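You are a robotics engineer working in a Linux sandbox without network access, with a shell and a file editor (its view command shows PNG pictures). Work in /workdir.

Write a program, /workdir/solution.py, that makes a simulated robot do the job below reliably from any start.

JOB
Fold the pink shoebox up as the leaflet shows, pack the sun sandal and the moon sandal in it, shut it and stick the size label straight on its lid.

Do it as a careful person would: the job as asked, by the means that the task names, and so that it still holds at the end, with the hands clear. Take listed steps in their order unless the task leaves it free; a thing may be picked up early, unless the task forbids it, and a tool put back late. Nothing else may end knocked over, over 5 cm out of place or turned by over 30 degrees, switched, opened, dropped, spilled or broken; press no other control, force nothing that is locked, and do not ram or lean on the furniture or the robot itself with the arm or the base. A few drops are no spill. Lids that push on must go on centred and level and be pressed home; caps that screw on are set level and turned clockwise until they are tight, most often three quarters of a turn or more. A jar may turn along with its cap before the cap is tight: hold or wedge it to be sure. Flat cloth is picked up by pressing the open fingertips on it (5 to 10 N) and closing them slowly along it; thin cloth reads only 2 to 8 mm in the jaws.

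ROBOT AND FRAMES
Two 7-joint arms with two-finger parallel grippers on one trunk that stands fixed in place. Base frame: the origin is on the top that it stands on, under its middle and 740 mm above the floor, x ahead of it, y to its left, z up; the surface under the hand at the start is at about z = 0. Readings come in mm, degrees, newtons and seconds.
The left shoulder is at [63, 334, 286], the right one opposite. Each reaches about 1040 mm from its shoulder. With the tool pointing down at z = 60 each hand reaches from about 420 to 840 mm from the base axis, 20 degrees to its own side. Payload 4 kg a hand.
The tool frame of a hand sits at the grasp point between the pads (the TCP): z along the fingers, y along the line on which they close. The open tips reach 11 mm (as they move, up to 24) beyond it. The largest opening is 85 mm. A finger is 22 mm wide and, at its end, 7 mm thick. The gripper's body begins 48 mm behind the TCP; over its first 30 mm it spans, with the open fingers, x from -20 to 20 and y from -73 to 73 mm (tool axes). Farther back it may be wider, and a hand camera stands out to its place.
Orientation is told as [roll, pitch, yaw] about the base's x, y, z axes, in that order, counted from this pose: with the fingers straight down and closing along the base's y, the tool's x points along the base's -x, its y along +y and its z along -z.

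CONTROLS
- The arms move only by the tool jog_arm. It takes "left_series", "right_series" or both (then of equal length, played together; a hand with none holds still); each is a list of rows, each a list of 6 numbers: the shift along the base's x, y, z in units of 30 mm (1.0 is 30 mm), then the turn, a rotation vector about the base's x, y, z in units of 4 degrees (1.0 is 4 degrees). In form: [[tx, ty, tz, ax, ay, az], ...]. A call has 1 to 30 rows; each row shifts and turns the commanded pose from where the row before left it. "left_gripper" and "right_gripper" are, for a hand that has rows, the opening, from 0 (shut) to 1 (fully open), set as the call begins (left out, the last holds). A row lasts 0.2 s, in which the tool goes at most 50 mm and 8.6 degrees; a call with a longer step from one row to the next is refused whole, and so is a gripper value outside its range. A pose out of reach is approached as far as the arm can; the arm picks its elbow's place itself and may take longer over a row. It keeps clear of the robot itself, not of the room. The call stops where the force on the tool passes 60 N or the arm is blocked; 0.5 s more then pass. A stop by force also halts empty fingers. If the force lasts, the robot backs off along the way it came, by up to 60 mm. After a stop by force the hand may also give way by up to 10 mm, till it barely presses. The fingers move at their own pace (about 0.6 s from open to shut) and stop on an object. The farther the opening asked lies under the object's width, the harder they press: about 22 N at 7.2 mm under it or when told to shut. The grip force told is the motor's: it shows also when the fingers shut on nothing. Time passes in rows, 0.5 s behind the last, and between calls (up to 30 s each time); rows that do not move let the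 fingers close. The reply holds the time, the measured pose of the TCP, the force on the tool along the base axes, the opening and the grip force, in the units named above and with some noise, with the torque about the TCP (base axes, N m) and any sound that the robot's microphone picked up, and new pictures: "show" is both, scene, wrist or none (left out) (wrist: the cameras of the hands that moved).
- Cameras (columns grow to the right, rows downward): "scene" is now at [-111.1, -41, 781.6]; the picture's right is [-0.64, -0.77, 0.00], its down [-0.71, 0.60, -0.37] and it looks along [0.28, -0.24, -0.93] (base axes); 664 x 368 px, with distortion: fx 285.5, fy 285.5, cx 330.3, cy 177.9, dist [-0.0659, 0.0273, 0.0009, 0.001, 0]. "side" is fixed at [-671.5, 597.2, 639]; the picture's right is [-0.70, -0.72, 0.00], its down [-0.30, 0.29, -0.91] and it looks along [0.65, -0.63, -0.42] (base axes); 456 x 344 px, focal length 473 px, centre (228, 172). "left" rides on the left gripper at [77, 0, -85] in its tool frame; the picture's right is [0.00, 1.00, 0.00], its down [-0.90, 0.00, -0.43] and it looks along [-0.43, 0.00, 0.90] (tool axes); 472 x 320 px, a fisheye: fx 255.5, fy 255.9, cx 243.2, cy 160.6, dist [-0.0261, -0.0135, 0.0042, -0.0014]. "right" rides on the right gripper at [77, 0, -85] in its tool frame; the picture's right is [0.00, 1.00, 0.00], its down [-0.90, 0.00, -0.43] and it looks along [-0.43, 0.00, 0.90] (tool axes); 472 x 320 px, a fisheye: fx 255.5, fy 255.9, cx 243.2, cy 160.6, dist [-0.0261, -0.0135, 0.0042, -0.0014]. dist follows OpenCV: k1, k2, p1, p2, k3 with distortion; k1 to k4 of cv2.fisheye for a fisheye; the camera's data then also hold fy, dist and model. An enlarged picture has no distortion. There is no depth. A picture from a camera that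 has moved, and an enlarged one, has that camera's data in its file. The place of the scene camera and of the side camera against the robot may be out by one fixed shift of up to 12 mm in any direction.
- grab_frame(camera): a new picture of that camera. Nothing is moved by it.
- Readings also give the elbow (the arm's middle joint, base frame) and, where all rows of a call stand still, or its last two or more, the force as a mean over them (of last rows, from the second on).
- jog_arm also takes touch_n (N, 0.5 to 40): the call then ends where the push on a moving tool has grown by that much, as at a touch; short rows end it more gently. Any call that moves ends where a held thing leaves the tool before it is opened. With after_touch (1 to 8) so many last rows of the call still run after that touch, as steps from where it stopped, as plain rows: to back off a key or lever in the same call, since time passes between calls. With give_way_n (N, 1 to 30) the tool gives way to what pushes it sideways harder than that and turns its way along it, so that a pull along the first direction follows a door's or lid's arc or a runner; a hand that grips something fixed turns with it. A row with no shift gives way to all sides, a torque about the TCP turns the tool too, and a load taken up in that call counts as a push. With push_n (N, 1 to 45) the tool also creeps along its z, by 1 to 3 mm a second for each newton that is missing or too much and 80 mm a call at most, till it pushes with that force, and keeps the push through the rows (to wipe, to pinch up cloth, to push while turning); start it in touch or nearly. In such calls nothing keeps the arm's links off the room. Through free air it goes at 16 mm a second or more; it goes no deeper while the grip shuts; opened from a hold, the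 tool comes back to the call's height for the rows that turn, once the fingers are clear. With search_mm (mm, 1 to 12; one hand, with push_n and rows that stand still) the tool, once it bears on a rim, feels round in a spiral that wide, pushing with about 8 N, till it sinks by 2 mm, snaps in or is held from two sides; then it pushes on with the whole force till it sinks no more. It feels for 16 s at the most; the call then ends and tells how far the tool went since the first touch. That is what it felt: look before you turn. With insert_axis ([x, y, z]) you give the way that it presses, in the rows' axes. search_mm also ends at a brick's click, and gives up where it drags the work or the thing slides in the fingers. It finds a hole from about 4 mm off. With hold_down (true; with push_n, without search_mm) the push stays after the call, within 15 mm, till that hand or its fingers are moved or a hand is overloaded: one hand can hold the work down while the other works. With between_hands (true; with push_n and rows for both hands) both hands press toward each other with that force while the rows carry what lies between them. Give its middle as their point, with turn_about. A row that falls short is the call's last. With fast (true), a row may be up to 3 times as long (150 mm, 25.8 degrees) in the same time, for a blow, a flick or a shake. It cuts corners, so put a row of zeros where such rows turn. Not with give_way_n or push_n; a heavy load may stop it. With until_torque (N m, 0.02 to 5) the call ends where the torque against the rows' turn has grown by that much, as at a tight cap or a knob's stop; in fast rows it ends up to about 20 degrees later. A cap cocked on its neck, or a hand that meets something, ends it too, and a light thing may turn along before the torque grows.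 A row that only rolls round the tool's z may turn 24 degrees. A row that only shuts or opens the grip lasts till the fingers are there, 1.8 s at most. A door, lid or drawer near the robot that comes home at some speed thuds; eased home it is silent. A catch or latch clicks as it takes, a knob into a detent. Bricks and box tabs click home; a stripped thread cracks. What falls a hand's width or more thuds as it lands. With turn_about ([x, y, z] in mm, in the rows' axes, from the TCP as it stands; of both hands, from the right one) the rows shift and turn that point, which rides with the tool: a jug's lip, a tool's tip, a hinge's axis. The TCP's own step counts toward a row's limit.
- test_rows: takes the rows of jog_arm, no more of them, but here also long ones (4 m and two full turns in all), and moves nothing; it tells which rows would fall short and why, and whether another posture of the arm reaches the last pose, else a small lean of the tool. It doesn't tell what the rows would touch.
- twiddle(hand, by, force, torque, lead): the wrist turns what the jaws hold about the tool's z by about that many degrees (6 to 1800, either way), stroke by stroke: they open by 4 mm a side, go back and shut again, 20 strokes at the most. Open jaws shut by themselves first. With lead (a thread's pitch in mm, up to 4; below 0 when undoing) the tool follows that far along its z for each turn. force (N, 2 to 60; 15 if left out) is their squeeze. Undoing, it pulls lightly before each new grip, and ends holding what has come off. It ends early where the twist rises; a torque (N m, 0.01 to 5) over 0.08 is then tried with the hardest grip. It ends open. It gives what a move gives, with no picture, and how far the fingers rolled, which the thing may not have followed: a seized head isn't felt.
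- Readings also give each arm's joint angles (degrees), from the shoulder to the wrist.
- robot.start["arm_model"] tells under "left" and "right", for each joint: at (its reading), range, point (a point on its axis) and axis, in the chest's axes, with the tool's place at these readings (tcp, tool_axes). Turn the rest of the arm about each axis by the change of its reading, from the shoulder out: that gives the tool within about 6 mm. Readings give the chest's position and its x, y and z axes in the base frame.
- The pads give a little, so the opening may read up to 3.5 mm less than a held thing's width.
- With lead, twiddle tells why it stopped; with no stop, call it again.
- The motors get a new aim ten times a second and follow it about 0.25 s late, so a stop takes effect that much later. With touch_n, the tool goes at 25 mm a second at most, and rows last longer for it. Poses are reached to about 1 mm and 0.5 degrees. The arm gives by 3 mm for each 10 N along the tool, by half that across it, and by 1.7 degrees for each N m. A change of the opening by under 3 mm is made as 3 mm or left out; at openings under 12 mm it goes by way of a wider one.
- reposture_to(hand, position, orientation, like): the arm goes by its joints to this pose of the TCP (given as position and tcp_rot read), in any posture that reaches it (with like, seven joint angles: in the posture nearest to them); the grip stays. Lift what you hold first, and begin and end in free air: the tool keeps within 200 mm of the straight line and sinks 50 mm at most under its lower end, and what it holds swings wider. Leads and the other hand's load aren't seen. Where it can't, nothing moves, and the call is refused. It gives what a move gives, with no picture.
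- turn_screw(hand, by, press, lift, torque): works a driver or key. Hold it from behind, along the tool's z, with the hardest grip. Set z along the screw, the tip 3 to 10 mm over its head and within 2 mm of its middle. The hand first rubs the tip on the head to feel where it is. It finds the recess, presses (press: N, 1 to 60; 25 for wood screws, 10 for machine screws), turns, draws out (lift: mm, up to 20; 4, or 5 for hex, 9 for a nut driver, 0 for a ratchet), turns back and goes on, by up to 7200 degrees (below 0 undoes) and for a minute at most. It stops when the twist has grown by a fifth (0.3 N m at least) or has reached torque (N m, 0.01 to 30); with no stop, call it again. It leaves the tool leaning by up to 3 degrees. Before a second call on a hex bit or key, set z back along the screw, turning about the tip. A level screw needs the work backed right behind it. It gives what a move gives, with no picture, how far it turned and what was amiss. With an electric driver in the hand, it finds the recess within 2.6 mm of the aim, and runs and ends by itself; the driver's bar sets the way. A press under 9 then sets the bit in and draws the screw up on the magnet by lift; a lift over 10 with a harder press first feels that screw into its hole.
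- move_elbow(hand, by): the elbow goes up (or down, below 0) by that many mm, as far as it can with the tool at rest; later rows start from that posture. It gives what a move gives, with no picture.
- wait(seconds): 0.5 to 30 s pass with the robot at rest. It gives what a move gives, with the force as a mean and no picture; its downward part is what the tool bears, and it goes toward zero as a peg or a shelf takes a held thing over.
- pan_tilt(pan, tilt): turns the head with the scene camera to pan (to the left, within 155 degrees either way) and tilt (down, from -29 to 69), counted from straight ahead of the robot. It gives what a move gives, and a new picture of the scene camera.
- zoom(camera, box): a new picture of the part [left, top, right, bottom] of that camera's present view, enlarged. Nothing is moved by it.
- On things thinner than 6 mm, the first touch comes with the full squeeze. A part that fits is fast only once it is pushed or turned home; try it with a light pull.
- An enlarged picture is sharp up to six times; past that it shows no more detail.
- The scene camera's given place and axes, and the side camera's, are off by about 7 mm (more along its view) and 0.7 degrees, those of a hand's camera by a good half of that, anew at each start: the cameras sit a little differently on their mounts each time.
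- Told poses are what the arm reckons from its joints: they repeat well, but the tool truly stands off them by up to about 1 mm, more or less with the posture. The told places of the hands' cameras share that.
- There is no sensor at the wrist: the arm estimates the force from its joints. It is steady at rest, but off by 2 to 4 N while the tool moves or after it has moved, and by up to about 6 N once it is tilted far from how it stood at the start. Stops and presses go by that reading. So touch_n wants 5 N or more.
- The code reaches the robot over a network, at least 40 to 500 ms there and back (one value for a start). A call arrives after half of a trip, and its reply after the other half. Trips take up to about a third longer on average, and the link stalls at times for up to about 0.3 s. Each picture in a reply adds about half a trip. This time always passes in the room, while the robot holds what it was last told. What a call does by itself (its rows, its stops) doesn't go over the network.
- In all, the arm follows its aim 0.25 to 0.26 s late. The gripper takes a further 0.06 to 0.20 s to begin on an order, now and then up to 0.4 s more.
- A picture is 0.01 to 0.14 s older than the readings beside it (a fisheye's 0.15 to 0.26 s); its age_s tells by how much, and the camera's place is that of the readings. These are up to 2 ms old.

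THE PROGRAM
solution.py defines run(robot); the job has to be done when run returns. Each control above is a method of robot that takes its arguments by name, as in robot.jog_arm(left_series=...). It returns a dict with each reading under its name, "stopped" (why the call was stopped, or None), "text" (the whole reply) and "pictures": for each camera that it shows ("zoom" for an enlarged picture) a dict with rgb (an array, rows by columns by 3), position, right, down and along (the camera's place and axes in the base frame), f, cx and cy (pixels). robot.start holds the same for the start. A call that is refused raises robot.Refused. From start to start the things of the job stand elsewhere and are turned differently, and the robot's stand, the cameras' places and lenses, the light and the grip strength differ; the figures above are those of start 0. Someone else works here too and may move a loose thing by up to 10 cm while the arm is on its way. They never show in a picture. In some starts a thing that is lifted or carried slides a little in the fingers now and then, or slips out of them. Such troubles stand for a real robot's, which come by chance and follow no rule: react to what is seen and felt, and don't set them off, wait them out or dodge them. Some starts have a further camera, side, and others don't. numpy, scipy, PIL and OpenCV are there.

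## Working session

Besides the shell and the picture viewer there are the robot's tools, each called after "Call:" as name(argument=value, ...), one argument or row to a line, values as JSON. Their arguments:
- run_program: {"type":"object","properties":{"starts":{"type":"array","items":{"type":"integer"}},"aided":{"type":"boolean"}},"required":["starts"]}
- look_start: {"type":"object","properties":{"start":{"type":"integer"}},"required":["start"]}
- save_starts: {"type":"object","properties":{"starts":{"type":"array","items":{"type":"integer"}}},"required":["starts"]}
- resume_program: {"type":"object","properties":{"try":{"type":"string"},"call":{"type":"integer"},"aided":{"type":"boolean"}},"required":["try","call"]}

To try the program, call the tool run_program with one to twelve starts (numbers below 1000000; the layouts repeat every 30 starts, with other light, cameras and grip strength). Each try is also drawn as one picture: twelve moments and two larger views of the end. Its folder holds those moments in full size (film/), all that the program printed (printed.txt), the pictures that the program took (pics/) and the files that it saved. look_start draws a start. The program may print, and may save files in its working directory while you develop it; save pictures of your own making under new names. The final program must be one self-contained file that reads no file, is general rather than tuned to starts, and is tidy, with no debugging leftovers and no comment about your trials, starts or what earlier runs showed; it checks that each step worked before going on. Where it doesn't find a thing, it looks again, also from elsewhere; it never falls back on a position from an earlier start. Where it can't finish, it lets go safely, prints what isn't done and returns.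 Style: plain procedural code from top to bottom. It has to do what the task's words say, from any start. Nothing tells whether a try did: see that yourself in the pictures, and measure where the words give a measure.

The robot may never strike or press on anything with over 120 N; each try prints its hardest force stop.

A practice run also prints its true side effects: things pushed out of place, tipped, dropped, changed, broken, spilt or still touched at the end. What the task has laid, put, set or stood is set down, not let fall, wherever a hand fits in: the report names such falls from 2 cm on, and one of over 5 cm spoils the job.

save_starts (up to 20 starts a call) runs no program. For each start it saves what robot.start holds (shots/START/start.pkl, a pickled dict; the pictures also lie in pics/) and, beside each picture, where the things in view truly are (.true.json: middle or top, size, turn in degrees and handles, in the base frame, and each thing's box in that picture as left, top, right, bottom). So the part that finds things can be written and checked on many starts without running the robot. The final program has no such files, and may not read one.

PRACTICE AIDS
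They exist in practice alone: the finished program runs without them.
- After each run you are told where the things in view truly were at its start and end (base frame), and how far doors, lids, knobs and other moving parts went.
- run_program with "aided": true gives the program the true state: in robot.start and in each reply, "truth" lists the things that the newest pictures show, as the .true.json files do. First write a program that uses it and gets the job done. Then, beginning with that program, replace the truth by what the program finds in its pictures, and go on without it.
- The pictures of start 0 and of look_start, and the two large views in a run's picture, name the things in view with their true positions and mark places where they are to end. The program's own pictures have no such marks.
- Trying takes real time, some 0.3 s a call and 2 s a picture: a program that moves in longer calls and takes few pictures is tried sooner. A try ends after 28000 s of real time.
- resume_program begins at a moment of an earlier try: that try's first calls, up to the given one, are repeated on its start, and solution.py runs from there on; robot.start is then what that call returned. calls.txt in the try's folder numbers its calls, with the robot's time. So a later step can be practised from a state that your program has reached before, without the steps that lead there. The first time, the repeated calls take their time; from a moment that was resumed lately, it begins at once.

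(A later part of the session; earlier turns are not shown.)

```bash
cd /workdir && cat src/c_see.py src/c_fit.py; cat dev/dry.py dry.sh dev/fake.py
```

```text
# ---------------------------------------------------------------- pictures

MAST_BALLS = np.array([(0, 0, 25, 62), (40, 0, 95, 45), (-20, 0, 95, 45), (-80, 0, 95, 45)]
                      + [(-5 - 0.21 * z, 0, 100 + z, 32) for z in range(30, 640, 30)], float)


def lens(picture, local):
    """Pixels of points that are given along the camera's right, down and line of sight."""
    x, y, z = np.moveaxis(local, -1, 0)
    radius, k = np.hypot(x, y) + 1e-9, picture.get('dist')
    angle = np.arctan2(radius, z)
    if picture.get('model') == 'fisheye':
        near = np.minimum(angle, 1.3) ** 2
        scale = angle * (1 + near * (k[0] + near * (k[1] + near * (k[2] + near * k[3])))) / radius
        x, y = x * scale, y * scale
    else:
        scale = np.tan(np.minimum(angle, 1.1)) / radius
        x, y = x * scale, y * scale
        if k is not None:
            r2 = x * x + y * y
            scale = 1 + r2 * (k[0] + r2 * (k[1] + r2 * k[4]))
            x, y = (x * scale + 2 * k[2] * x * y + k[3] * (r2 + 2 * x * x),
                    y * scale + k[2] * (r2 + 2 * y * y) + 2 * k[3] * x * y)
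    return np.stack([picture['f'] * x + picture['cx'], picture.get('fy', picture['f']) * y + picture['cy']], -1)


def project(picture, points):
    return lens(picture, (np.asarray(points, float) - picture['pose'][0]) @ picture['pose'][1])


def rays(picture, pixels):
    """The directions in which these pixels look."""
    matrix = np.array([(picture['f'], 0, picture['cx']), (0, picture.get('fy', picture['f']), picture['cy']), (0, 0, 1)])
    flat = np.asarray(pixels, float).reshape(-1, 1, 2)
    undistort = cv2.fisheye.undistortPoints if picture.get('model') == 'fisheye' else cv2.undistortPoints
    flat = undistort(flat, matrix, np.array(picture.get('dist', [0] * 4), float))[:, 0]
    local = at_height(flat, 1)
    return ((local / np.linalg.norm(local, axis=1)[:, None]) @ picture['pose'][1].T).reshape(np.shape(pixels)[:-1] + (3,))


def pick(image, pixels):
    """The image's values at any array of pixels, zero outside it."""
    flat = np.clip(pixels, -9, 2000).reshape(-1, 2).astype(np.float32)
    rows = np.resize(flat, (len(flat) // 512 + 1, 512, 2))
    values = cv2.remap(image.astype(np.float32, copy=False), rows, None, cv2.INTER_LINEAR)
    return values.reshape((-1,) + image.shape[2:])[:len(flat)].reshape(pixels.shape[:-1] + image.shape[2:])


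def hidden_parts(picture):
    """Which pixels look past the robot itself, and which look toward the leaflet."""
    height, width = picture['rgb'].shape[:2]
    sights = rays(picture, np.stack(np.meshgrid(np.arange(1.5, width, 4), np.arange(1.5, height, 4)), -1))
    balls = [arm_balls(hand, reading(hand, 'joint angles'), float(reading(hand, 'opening'))) for hand in HANDS]
    centres = np.vstack([centres for centres, _ in balls] + [MAST_BALLS[:, :3]]) - picture['pose'][0]
    radii = np.concatenate([1.2 * radii + 2 for _, radii in balls] + [MAST_BALLS[:, 3]])
    squares = np.sum(centres ** 2, 1) - radii ** 2
    clear = np.all(sights @ centres[squares > 0].T < np.sqrt(squares[squares > 0]), -1)
    clear &= sights @ picture['pose'][1][:, 2] > 0.55
    printed = np.zeros_like(clear)
    for face in WORLD['poster']:
        corners = face - picture['pose'][0]
        printed |= np.abs(np.sign(sights @ np.cross(corners, np.roll(corners, -1, 0)).T).sum(-1)) == 4
    return [cv2.resize(np.float32(mask), (width, height)) > 0.9 for mask in (clear, printed)]


def along_edges(corners, count):
    """Points at even steps along each edge of a polygon."""
    shares = np.arange(count)[:, None] / count
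    return (corners[:, None] + shares * (np.roll(corners, -1, 0) - corners)[:, None]).reshape(-1, corners.shape[1])


def developed(picture, camera):
    """A picture with its camera's pose and what its pixels show by their colour."""
    axes = np.c_[picture['right'], picture['down'], picture['along']]
    picture = {**picture, 'camera': camera, 'told': (np.array(picture['position'], float), axes)}
    picture['pose'] = mounted(picture, WORLD['mounts'][camera])
    smooth = cv2.GaussianBlur(picture['rgb'].astype(np.float32), (0, 0), 0.7) + 4
    red, blue = np.log(smooth[..., 0] / smooth[..., 1]), np.log(smooth[..., 2] / smooth[..., 1])
    light, (clear, printed) = smooth.mean(-1), hidden_parts(picture)
    cool = cv2.GaussianBlur(blue - red, (0, 0), 1)
    bluish = clear & (cool > 0.08) & (light > 60) & (blue > 0)
    if camera not in WORLD['tints'] and bluish.mean() > 0.08:
        WORLD['tints'][camera] = np.median(red[bluish]) + 0.1, np.median(blue[bluish]) - 0.09
    tint = WORLD['tints'].get(camera, (0, 0))
    red, blue, cool = red - tint[0], blue - tint[1], cool + tint[0] - tint[1]
    table = clear & (cool > 0.11) & (blue > 0.03) & (light > 45)
    usual = np.median(light[table]) if table.mean() > 0.02 else 125
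    plain = clear & ~printed
    grey = plain & (np.abs(red) < 0.15) & (np.abs(blue) < 0.15)
    picture.update(clear=clear, printed=printed, light=light, rosy=np.clip(red, -0.1, 0.4), shade=np.log(light),
                   table=table & (light > 0.7 * usual) & (light < 1.45 * usual),
                   pink=(red > np.interp(smooth[..., 0], (240, 256), (0.15, 0.07))) & (red < 0.6) & (blue > -0.09) & (light > 45),
                   red=plain & (red > 0.56) & (blue > -0.22) & (light > 25),
                   yellow=clear & (red < 0.45) & (blue < -0.25 - red),
                   white=grey & (light > 1.3 * usual), dark=grey & (light < 0.82 * usual))
    mark_card(picture, red, (cool > 0.13) & (blue > 0.035) & (light > 50))
    return picture


def mark_card(picture, red, blue):
    """Note how much each pixel speaks for or against card, and where an edge of the card would show."""
    pink, clear = picture['pink'], picture['clear']
    usual = np.median(picture['light'][pink & clear]) if (pink & clear).any() else 200
    pink = np.uint8(pink & (clear | (red > 0.22) & (picture['light'] > 0.5 * usual)))
    labels, _ = ndimage.label(cv2.morphologyEx(pink, cv2.MORPH_OPEN, np.ones((3, 3))))
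    real = np.bincount(labels.ravel(), ~picture['printed'].ravel()) > 0.3 * np.bincount(labels.ravel()) + 30
    pink = real[labels] & (labels > 0)
    sandal = cv2.dilate(np.uint8(picture['red'] & (red > 0.65) | picture['yellow']), np.ones((7, 7)))
    unknown = cv2.morphologyEx(np.uint8(~pink & ~blue & (~clear | picture['pink'])), cv2.MORPH_OPEN, np.ones((5, 5))) | sandal
    picture['card'] = np.where(unknown, 0, np.where(pink, 1, np.where(blue, -1, -0.4)))
    picture['sharp'] = np.float32(cv2.dilate(unknown, np.ones((7, 7)), borderType=cv2.BORDER_CONSTANT, borderValue=1) == 0)


def mounted(picture, mount):
    """The camera's pose if it sits on its mount by this shift and turn off the told one."""
    return compose(picture['told'], (mount[:3], Rotation.from_rotvec(np.radians(mount[3:])).as_matrix()))


# ---------------------------------------------------------------- the room

def patch(middle, half, cell):
    """A square grid of points round a middle, rows along y and columns along x."""
    steps = np.arange(-half, half + cell / 2, cell)
    return middle + np.stack(np.meshgrid(steps, steps, [0]), -1)[:, :, 0]


CELL = 5.0
GRID = patch(vec(150, 0, 0), 1350, CELL)
SANDALS = ('sun sandal', 'moon sandal')
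SANDAL = np.array([(s * x, s * y) for s in (1, -1) for x, y in
                   ((63, 6), (55, 16), (30, 22), (-30, 22), (-55, 16), (-63, 6))], float)
LABEL, FEEDER, FEEDER_TOP = rectangle(-46, 46, -46, 46), rectangle(-60, 60, -22, 96), 75.5


def cell_of(points, grid=GRID):
    """Where points lie in a chart, as column and row."""
    return (np.asarray(points)[..., :2] - grid[0, 0, :2]) / (grid[0, 1, 0] - grid[0, 0, 0])


def chart(pictures, names, grid=GRID):
    """For each name and each point of a grid, the share of the pictures seeing the point that show this there."""
    sums = 0
    for picture in pictures:
        pixels, sharpness = project(picture, grid), picture['f'] ** 2 / np.sum((grid - picture['pose'][0]) ** 2, -1)
        sums += sharpness * np.array([pick(picture[name] * picture['clear'], pixels) for name in ('clear',) + names])
    return sums[1:] / np.maximum(sums[0], 0.01)


def covered(outlines, pose=ORIGIN, grid=GRID):
    """The cells of a grid that lie under some outlines."""
    mask = np.zeros(grid.shape[:2], np.uint8)
    for outline in outlines:
        corners = cell_of(place(pose, at_height(outline, 0)), grid)
        cv2.fillPoly(mask, [np.round(16 * corners).astype(np.int32)], 1, shift=4)
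    return mask > 0


def best_match(grid, parts, yaws):
    """The level pose in which parts, each some outlines and a chart of gains, gather the most, and that sum."""
    cell = grid[0, 1, 0] - grid[0, 0, 0]
    size = max(np.linalg.norm(outline, axis=1).max() for outlines, _ in parts for outline in outlines)
    stamp, best = patch(np.zeros(3), cell * np.ceil(size / cell), cell), (ORIGIN, -np.inf)
    for yaw in yaws:
        sums = sum(cv2.filter2D(np.float32(gains), -1, np.float32(covered(outlines, level_pose(0, 0, yaw), stamp)),
                                borderType=cv2.BORDER_CONSTANT) for outlines, gains in parts) * cell ** 2
        if sums.max() > best[1]:
            best = (grid.reshape(-1, 3)[np.argmax(sums)], turn(Z, yaw)), sums.max()
    return best


def disc(radius):
    return cv2.getStructuringElement(cv2.MORPH_ELLIPSE, (2 * int(radius / CELL) + 1,) * 2)


def opened(mask, radius):
    return cv2.morphologyEx(mask.astype(np.uint8), cv2.MORPH_OPEN, disc(radius)) > 0


def grown(mask, radius):
    return cv2.dilate(mask.astype(np.uint8), disc(radius)) > 0


def best_stretch(places, gains):
    """The interval of places over which the gains add up to the most."""
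    sums = np.r_[0, np.cumsum(np.bincount(((places - places.min()) / CELL).astype(int), gains))]
    end = np.argmax(sums - np.minimum.accumulate(sums))
    return places.min() + CELL * np.array([np.argmin(sums[:end + 1]), end])


def find_table(top, seen):
    """The table's middle, with x along its length, and its half length and half depth."""
    labels, _ = ndimage.label(opened(top, 15))
    cells = GRID[(np.bincount(labels.ravel()) > 1500)[labels] & (labels > 0)]
    if not len(cells):
        raise RuntimeError('the table is not to be seen')
    _, sizes, yaw = cv2.minAreaRect(cells[:, :2].astype(np.float32))
    axes = turn(Z, yaw + 90 * (sizes[0] < sizes[1]))
    local, gains = GRID @ axes, np.where(top, 1, -0.3 * seen)
    spans = [np.percentile(cells @ axes[:, 0], (0, 100)), None]
    for i in (1, 0, 1):
        inside = (local[..., 1 - i] > spans[1 - i][0]) & (local[..., 1 - i] < spans[1 - i][1])
        spans[i] = best_stretch(local[inside, i], gains[inside])
    return (axes @ vec(*np.mean(spans, 1), 0), axes), *np.diff(spans)[:, 0] / 2


def map_room(pictures):
    """Find the table, the leaflet at its back, the walls round it and all else that lies on it."""
    seen, blue, pink, light = chart(pictures, ('clear', 'table', 'pink', 'light'))
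    seen, top = seen > 0.5, (blue > 0.6 / len(pictures)) | opened(pink > 0.3, 65)
    table, length, depth = find_table(top, seen)
    outline = rectangle(-length, length, -depth, depth)
    gains = np.where(covered([outline], table) & ~top, seen, -1.0)
    foot = rectangle(-212, 212, -97, 97)
    leaflet, _ = best_match(GRID, [([foot], gains), ([rectangle(-212, 212, -170, -97)], top)],
                            yaw_of(table) + np.r_[-21:22:3, 159:202:3])
    hem = covered([rectangle(-200, 200, -135, -97)], leaflet)
    leaflet = compose(leaflet, level_pose(0, -38 * np.mean(seen[hem] & (blue + pink < 0.5)[hem]), 0))
    table = compose(table, level_pose(0, 0, 180 * (place(inverse(table), leaflet[0])[1] < 0)))
    solids = WORLD['solids']
    solids['leaflet'] = prism(compose(leaflet, (0 * X, np.c_[Y, Z, X])), [(-100, 0), (400, 0), (400, 275), (0, 275)], -225, 225)
    WORLD['poster'] = [place(leaflet, [(-235, y, 0), (235, y, 0), (235, 0, 285), (-235, 0, 285)]) for y in (-100, 100)]
    solids['wall'] = prism(table, rectangle(-3000, 3000, depth, 3000), -700, 2000)
    solids['aisle'] = prism(table, rectangle(-3000, 3000, -3000, -depth - 450), -700, 2000)
    for end in (1, -1):
        beyond = light[seen & covered([rectangle(length + 40, length + 300, -depth + 50, depth) * (end, 1)], table)]
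        low = len(beyond) > 500 and np.percentile(beyond, 15) < 0.6 * np.percentile(beyond, 90)
        solids['end', end] = prism(table, rectangle(length + 300 * low, 3000, -3000, 3000) * (end, 1), -700, 2000)
        solids['next table', end] = prism(table, rectangle(length, 3000, -depth, 3000) * (end, 1), -700, 90)
    WORLD['table'] = prism(table, outline, -1000, 1000)
    WORLD['bare'] = top | np.any([np.linalg.norm(GRID - foot * (1, 1, 0), axis=-1) < 110
                                  for foot in (vec(20, 0, 0), vec(-70, 0, 0), *SHOULDER.values())], 0)
    mark_bare(grown(covered([foot], leaflet), 15))


def mark_bare(cells):
    """Note cells as free of clutter, and for every cell how far off the nearest clutter is."""
    WORLD['bare'] |= cells
    clutter = opened(covered([WORLD['table']['outline']], WORLD['table']['pose']) & ~WORLD['bare'], 15)
    WORLD['elbow room'] = CELL * np.minimum(cv2.distanceTransform(np.uint8(~clutter), cv2.DIST_L2, 5), 200)


def find_blank(pictures):
    grid = GRID[::2, ::2]
    seen, pink = chart(pictures, ('clear', 'pink'), grid)
    pose, area = best_match(grid, [([panel[3] for panel in PANELS.values()], 2 * pink - seen)], range(0, 360, 3))
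    return pose if area > 40000 else None


def find_sandals(pictures, grid=GRID):
    """Up to two sandals in a grid: each one's pose and the area of yellow on it."""
    red, yellow, blue, pink = chart(pictures, ('red', 'yellow', 'table', 'pink'), grid + 14 * Z)
    gains, found = np.where(distance_to(WORLD['table'], grid) < 0, red + yellow - 0.5 * (blue + pink), 0), []
    for _ in SANDALS:
        pose, _ = best_match(grid, [([SANDAL], gains)], range(0, 180, 10))
        pose, area = best_match(grid, [([SANDAL], gains)], yaw_of(pose) + np.arange(-6, 7, 2))
        if area > 600:
            under = covered([SANDAL], pose, grid)
            found.append((pose, yellow[under].mean()))
            gains[under] = -0.5
    return found


def find_label(pictures, grid=GRID):
    """The label on its feeder: a white square with the feeder's dark top behind it."""
    white, dark, blue = chart(pictures, ('white', 'dark', 'table'), grid + FEEDER_TOP * Z)
    white, dark = np.where(distance_to(WORLD['table'], grid) < 0, [white, dark], 0)
    parts = [([LABEL], 2 * white - blue), ([1.5 * LABEL], -white), ([rectangle(-58, 58, 48, 94)], dark - blue)]
    pose, _ = best_match(grid, parts, range(0, 360, 10))
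    pose, _ = best_match(grid, parts, yaw_of(pose) + np.arange(-6, 7, 2))
    return shifted(pose, FEEDER_TOP * Z) if white[covered([LABEL], pose, grid)].mean() > 0.25 else None


def find_sheet(picture, frame):
    """The label where it lies within a little of a pose, in that pose's plane, or None."""
< truncated lines 275-465 >
...ubts'] + np.diag(wide ** 2), pictures, (12, 12, 8, 5, 3, 3))
            fits.append((misfit(state, [sampled(picture) for picture in pictures]), state, doubts))
        (wrong, _), state, doubts = min(fits, key=lambda fit: sum(fit[0]) + oddness(fit[1] - guess, spread))
        WORLD['misfit'] = wrong / max(pink, 1)
        confirmed = np.abs(state - guess)[:3].max() < 3 and np.abs(state - guess)[:SHAPE].max() < 8
        if pink > 300 and WORLD['misfit'] < (0.2 if confirmed else 0.07):
            WORLD['sd'] = np.sqrt(np.diag(doubts))
            WORLD.update(box=level_pose(*state[:3]), doubts=doubts, mounts=dict(zip(CAMERAS, state[SHAPE:].reshape(3, 6))))
            WORLD['folds'].update(zip(FOLDS, state[3:SHAPE]))
            for side in (1, -1):
                if WORLD['folds']['outer', side] > 80:
                    WORLD['folds'].update(dict.fromkeys(squared_by(side), 90))
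            doubts[:SHAPE] = doubts[:, :SHAPE] = 0
            return True
    return False


def fit_blank(pictures):
    WORLD['doubts'] = np.diag(np.r_[np.zeros(SHAPE), np.repeat((8, 0.7, 3, 0.4, 3, 0.4), 3)] ** 2)
    return fit_box(pictures, WORLD['folds'], 20)
# kinematic dry run of the whole flow on a stored layout: python3 dev/dry.py [-v] starts
exec(open('dev/off.py').read())
sys.path.insert(0,'dev'); from fake import Fake
import traceback
V='-v' in sys.argv; OUT=[]
def log(*a):
    if V or '!!!' in str(a[0]): print(*a)
def peek(*a): pass
def st(h): return ''
def look_at_box(expected={},doubt=4): WORLD['folds'].update(expected); return 0
def glance(name,hand): return True
def seek(name):
    note_thing(name,WORLD['things'][name])
def hand_picture(h): return None
_chart=chart
def chart(p,*a): return [np.zeros(GRID.shape[:2])] if p[0] is None else _chart(p,*a)
def find_sheet(p,frame): return frame
def close_up(p): return None
def nm(t): return t[0].__name__[:-4]+''.join(str(a)[:2] for a in t[1:])
_settle=settle_box
def settle_box(task,jobs):
    WORLD['task']=nm(task); f=_settle(task,jobs); OUT.append(f'{f[0][0]:.0f}'); log(nm(task),box_spot().round(),round(f[0][0]),[(w['hand'],w.get('tag')) for w in f[0][1:]],f"t{WORLD['robot'].t:.0f} cpu{time.time()-t0:.0f}"); return f
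def wrapf(name,letter):
    g=globals()[name]
    def f(*a):
        r=g(*a); OUT.append(letter+('!' if r is False else '')); log('   ',name,np.array([p for i,p in enumerate(r[0]) if i==0 or (p!=r[0][i-1]).any()]).round().astype(int).tolist() if name=='plan_spots' else WORLD['things'][a[0]][0] if name=='lay_aside' else (r,box_spot().round())); return r
    globals()[name]=f
for a in (('drag_box','D'),('push_box','U'),('lay_aside','P'),('plan_spots','F')): wrapf(*a)
_sl=slide_box
def slide_box(p):
    r=_sl(p)
    if r or handles(): OUT.append('S' if r else 'S!'); log('    slide',r,box_spot().round())
    return r
_gr=get_ready
def get_ready(f):
    try: return _gr(f)
    except RuntimeError:
        log('   no route',len(f),[(reading(h,'joint angles').round(), round(float(clearance(h,arm_balls(h,reading(h,'joint angles'),float(reading(h,'opening'))),box_solids(),False)))) for h in HANDS],[(w['hand'],w['joints'].round(),round(float(clearance(w['hand'],arm_balls(w['hand'],w['joints'],float(reading(w['hand'],'opening'))),box_solids(),False)))) for p in f[:1] for w in p[1:]]); raise
for n in [int(a) for a in sys.argv[1:] if a.isdigit()]:
    T=room_of(n); t0=time.time(); OUT.clear()
    r=Fake(globals(),n); WORLD['label spot']=LABEL_SPOT; WORLD.update(robot=r,peel=None,things={},plan={},fuss=0); WORLD['front first']='-b' not in sys.argv; note(r.start); WORLD['aim']={h:tool_pose(h) for h in HANDS}
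    WORLD['folds'].update(dict.fromkeys(SANDALS+('nudged','labelled','rubbed'),0)); note_thing('size label',WORLD['label'])
    for k in SANDALS: note_thing(k,compose(tpose(T[k]),level_pose(0,0,90)))
    try: work(); clear_hands(); e='ok'
    except Exception as x:
        e=f"FAIL {WORLD.get('task')} {x}"
        if V or not isinstance(x,RuntimeError): traceback.print_exc(-4)
    print(n,e,' '.join(OUT),f't{r.t:.0f} cpu{time.time()-t0:.0f}',flush=True)
#!/bin/bash
cd /workdir; export OPENBLAS_NUM_THREADS=1 OMP_NUM_THREADS=1
echo "$@" | xargs -n1 -P2 python3 dev/dry.py 2>&1 | cut -c1-220
# kinematic stand-in for the robot: python3 dev/fake.py START | checkpoint.pkl
import sys, pickle, json, glob, os, time
import numpy as np
from scipy.spatial.transform import Rotation
def load(path='/workdir/solution.py'):
    G = {'__name__': 'sol'}; exec(compile(open(path).read(), 'solution.py', 'exec'), G); G['FAKE'] = True
    return G
class Fake:
    class Refused(Exception): pass
    def __init__(s, G, src):
        s.G = G; s.t = 0; s.n = 0
        if str(src).isdigit():
            d = pickle.load(open(f'/workdir/shots/{src}/start.pkl', 'rb')); th = {}
            for f in glob.glob(f'/workdir/shots/{src}/pics/*.true.json'):
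                for t in json.load(open(f))['things']: th[t['name']] = t
            s.truth = list(th.values())
        else:
            c = pickle.load(open(src, 'rb')); d = c['W']['reading']; s.truth = list(c['T'].values())
        s.q = {h: np.array(d[h+'_joint angles'], float) for h in ('left', 'right')}
        s.g = {h: d[h+'_opening'] for h in s.q}
        s.start = s.reply()
    def reply(s):
        r = {'t': s.t, 'stopped': None, 'truth': s.truth, 'pictures': {'scene': None}, 'text': ''}; s.n += 1
        for h, q in s.q.items():
            p, R = s.G['forward'](h, q)[2:4]
            r.update({h+'_position': p, h+'_tcp_rot': Rotation.from_matrix(R @ s.G['DOWN']).as_euler('xyz', degrees=True), h+'_joint angles': q.copy(), h+'_opening': s.g[h], h+'_contact_force': [0, 0, 15]})
        return r
    def jog_arm(s, **kw):
        for h in s.q:
            p, R = s.G['forward'](h, s.q[h])[2:4]
            if h+'_gripper' in kw: s.g[h] = 43 if abs(kw[h+'_gripper']*85-28) < .01 else kw[h+'_gripper']*85
            for row in kw.get(h+'_series', []):
                p = p+np.array(row[:3])*30; R = Rotation.from_rotvec(np.radians(row[3:])*4).as_matrix() @ R
                q, e = s.G['follow'](h, s.q[h][None], p[None], R[None]); s.q[h] = s.G['follow'](h, q, p[None], R[None])[0][0]; s.t += 0.2
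                if e[0] > 30 or (q[0] > s.G['JOINT_HIGH']).any() or (q[0] < s.G['JOINT_LOW']).any(): s.G['log']('!!! jog beyond limits', h, q[0].round(), e)
        s.t += 0.8
        return s.reply()
    def reposture_to(s, hand, position, orientation, like):
        s.t += 1.5+np.abs(s.q[hand]-like).max()/40; s.q[hand] = np.array(like); return s.reply()
    def wait(s, seconds): s.t += seconds; return s.reply()
    def pan_tilt(s, **k): return s.reply()
    def grab_frame(s, **k): return s.reply()
if __name__ == '__main__':
    G = load(); G['log'] = print
    G['snap'] = G['peek'] = G['mark'] = lambda *a, **k: None
    sb = G['see_box']
    G['see_box'] = lambda *a, **k: print('see', *a) if 'box' in G['WORLD'] else sb()
    r = Fake(G, sys.argv[1]); G['run'](r); print('sim time', r.t, 'calls', r.n)
```

```bash
cd /workdir && cat dev/off.py; cat lg.py; ./lg.py 070_start36 | tail -40; ls runs/070_start36
```

```text
# offline helpers: exec(open('dev/off.py').read())
import pickle,sys,time,glob,json
from PIL import Image
for f_ in ('a_geo','b_arm','c_see'): exec(compile(open(f'/workdir/src/{f_}.py').read(),f_,'exec'))
np.set_printoptions(precision=1,suppress=True,linewidth=200)
def fresh():
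    WORLD.clear(); WORLD.update(load={h: np.zeros((0, 4)) for h in HANDS}, solids={}, random=np.random.default_rng(0), folds={n: 0. for n in PANELS}, mounts={c:np.zeros(6) for c in ('scene',)+HANDS}, tints={}, clicks=0, poster=[], things={})
def cam_of(s): return s['kind'].split()[-1] if s['kind'].split()[-1] in HANDS else 'scene'
def dev(s):
    WORLD['reading']=s['reading']; return developed(s,cam_of(s))
def data(n): return pickle.load(open(f'/workdir/data/{n}.pkl','rb'))
def tpose(t,z=0): return level_pose(*t['centre'][:2],t['yaw'],z)
def sheet(tiles,cols,name='a',scale=1):
    h=max(t.shape[0] for t in tiles); w=max(t.shape[1] for t in tiles); M=np.zeros((h*((len(tiles)+cols-1)//cols),w*cols,3),np.uint8)
    for i,t in enumerate(tiles): M[h*(i//cols):h*(i//cols)+t.shape[0],w*(i%cols):w*(i%cols)+t.shape[1]]=t
    if scale!=1: M=cv2.resize(M,None,fx=scale,fy=scale,interpolation=cv2.INTER_AREA)
    Image.fromarray(M).save(f'/workdir/pics/{name}.png'); print(M.shape)
for f_ in ('c_fit','c_look','d_place','d_fold','e_shift','e_pack','f_label','g_main'): exec(compile(open(f'/workdir/src/{f_}.py').read(),f_,'exec'))
def room_of(n):
    fresh(); S=data(n); T=S[-1]['truth']; P=[dev(s) for s in S if not s['kind'].startswith('zoom')]
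    map_room(P); WORLD['box']=tpose(T['pink shoebox'])
    b=covered([p[3] for p in PANELS.values()],WORLD['box'])
    for k in SANDALS: b|=covered([SANDAL],compose(tpose(T[k]),level_pose(0,0,90)))
    b=grown(b,25)
    for p in P: b|=chart([p],('table',))[0]>.9
    mark_bare(b); WORLD['label']=tpose(T['size label'],FEEDER_TOP); WORLD['reading']=S[0]['reading']
    return T
JOBS=[(tuck_lift_job,),(back_wall_job,),(front_wall_job,),(ear_job,'front',1),(ear_job,'back',1),(ear_job,'front',-1),(ear_job,'back',-1),(side_crease_job,1),(side_roll_job,1),(side_crease_job,-1),(side_roll_job,-1),(wing_job,1),(wing_job,-1),(raise_lid_job,),(tuck_in_job,),(press_lid_job,)]

def look(run,i):
    L=pickle.load(open(f'/workdir/runs/{run}/look{i:03d}.pkl','rb'))
    m=WORLD.get('mounts') if WORLD.get('run')==run else None
    fresh(); WORLD.update({k:v for k,v in L['W'].items() if v is not None}); WORLD['run']=run
    if m: WORLD['mounts']=m
    P=[]
    for s in L['pictures']: WORLD['load']=s['load']; P.append(dev(s))
    return L,P
def overlay(p,box,folds,col=(0,255,0),im=None):
    im=p['rgb'].copy() if im is None else im
    for n,pose in panel_poses(folds,box).items():
        pts=place(pose,at_height(along_edges(PANELS[n][3],6),CARD/2)); ok=(pts-p['pose'][0])@p['pose'][1][:,2]>10
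        for q in project(p,pts[ok]): cv2.circle(im,tuple(np.clip(q,-9,2000).round().astype(int).tolist()),0,col,-1)
    return im
def draw_map(extra=()):
    im=np.zeros(GRID.shape[:2]+(3,),np.uint8); im[distance_to(WORLD['table'],GRID)<0]=(70,100,150); im[WORLD['elbow room']==0]=(160,100,40)
    for k,s in WORLD['solids'].items(): im[distance_to(s,GRID+20*Z)<0]=(200,0,0) if k in SANDALS else (120,120,120)
    im[covered([place(p,at_height(PANELS[n][3],0))[:,:2] for n,p in panel_poses(WORLD['folds'],WORLD['box']).items()])]=(255,170,190)
    im[beside_posts(GRID+30*Z)<0]=255
    return im[::-1,::-1].transpose(1,0,2)[50:-70,50:-50].copy()
#!/usr/bin/env python3
# ./lg.py run... : one line per task, details only where something is off
import sys,re
for run in sys.argv[1:]:
    out=[run+' ']; 
    for l in open(f'/workdir/runs/{run}/log.txt').read().split('\n'):
        s=re.sub(r'\s+',' ',l.strip().replace("'",'').replace(', ',',').replace('array(',''))
        if not s: continue
        if s.startswith('=='):
            m=s.split(); out.append(f'{m[1]}{m[2]} ')
        elif s.startswith('ready'):
            m=re.findall(r'\(([lr]),(-?\d+),(-?\d+)',s); out[-1]+='<'+' '.join(f'{h}{c}/{r}' for h,c,r in m if r!='0')+'>'
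        elif s.startswith(('look','blank')):
            m=re.match(r'\w+?(\d+) (\[.*?\]) ?(.*?) ?(?:\| err \[(.*?)\] ?(.*))?$',s); e=[float(v) for v in (m[4] or '0 0 0').split()]
            bad=' '.join(b for b in (m[5] or '').split() if abs(int(re.search(r'[+-]\d+$',b)[0]))>9)
            if m[3]: out[-1]+=f' {m[3]} '
            if max(abs(e[0]),abs(e[1]),3*abs(e[2]))>2.5 or bad: out[-1]+=f' L{m[1]}err{e}{bad} '.replace(', ',',')
        elif s.startswith('plan_spots'): out[-1]+=' F'+s.split()[1].split(']')[0][1:]+'] '
        elif s.startswith('slide_box'): out[-1]+='S ' if 'True' in s else ''
        elif s.startswith('push_box'): out[-1]+='U ' if 'True' in s else 'U! '
        elif s.startswith('drag_box'): out[-1]+='D ' if 'True' in s else 'D! '
        elif s.startswith(('find','guess')):
            m=re.findall(r'\[(.*?)\]',s); v=[[int(x) for x in k.split(',')] for k in m]
            if 'None' in s.split('(true')[0].replace('None None','').replace('None False','') or not v: out[-1]+=' '+s.split()[0]+s.split()[1][:3]+'?'
            elif s.startswith('find'):
                out[-1]+=f' {s.split()[1][:2]}{v[0][:2]}'.replace(', ',',')
                if len(v)>1 and (max(abs(v[0][0]-v[1][0]),abs(v[0][1]-v[1][1]))>7 or v[1][4]>5): out[-1]+=f'({s.split()[0]} true{v[1]})'.replace(', ',',')
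                if len(v)>2 and abs(v[2][0])<90 and abs(v[2][1])<60: out[-1]+=f'B{v[2]}'.replace(', ',',')
        elif s.startswith('STOP'):
            out[-1]+=' STOP'+s.split()[1]+':'+('left' if 'held thing' in s else 'touch' if 'as was asked' in s else s.split(':',1)[1][:30])+' '
        elif s.startswith('heard'): out[-1]+=' '+s[6:]
        elif s.startswith('REFUSED'): out[-1]+=' REF' if 'no way there' in s else ' '+s[:90]
        else: out[-1]+=' |'+s[:130]
    print('\n'.join(re.sub(' +',' ',o)[:700] for o in out)); print()
070_start36 
tuck_in#504 <r3/78 l15/33> back=91 lid=21 tuck=44 o+=90 r+=93 i+=86 w+=96 fe-=90 o-=90 r-=90 i-=89 w-=97 front=90 lid=73 tuck=102 fe+=90 
press_lid#525 <r3/74> lid=92 tuck=88 
label#538 F[482,-305,-68] <l21/22>U <r28/16>U |PRINT Trying again: the hands find no way to the work.
label#560 |PRINT Trying again: the hands find no way to the work.
label#560 |PRINT Trying again: the hands find no way to the work.
label#560 |Traceback (most recent call last): |File "solution.py",line 2543,in run |work(); clear_hands() |~~~~^^ |File "solution.py",line 2366,in work |jobs[0][do](task,settle_box(task,jobs)) |~~~~~~~~~~^^^^^^^^^^^^ |File "solution.py",line 2507,in settle_box |if k > MOST or nm(task) in UNTIL: raise KeyboardInterrupt(dev stop) |^^^^^^^^^^^^^^^^^^^^^^^^^^^^^^^^^^^ |KeyboardInterrupt: dev stop

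at504.pkl
at525.pkl
at538.pkl
at560.pkl
calls.txt
film
film.png
log.txt
look062.pkl
look063.pkl
look064.pkl
look065.pkl
look066.pkl
look067.pkl
look068.pkl
look069.pkl
pics
printed.txt
solution.py
```

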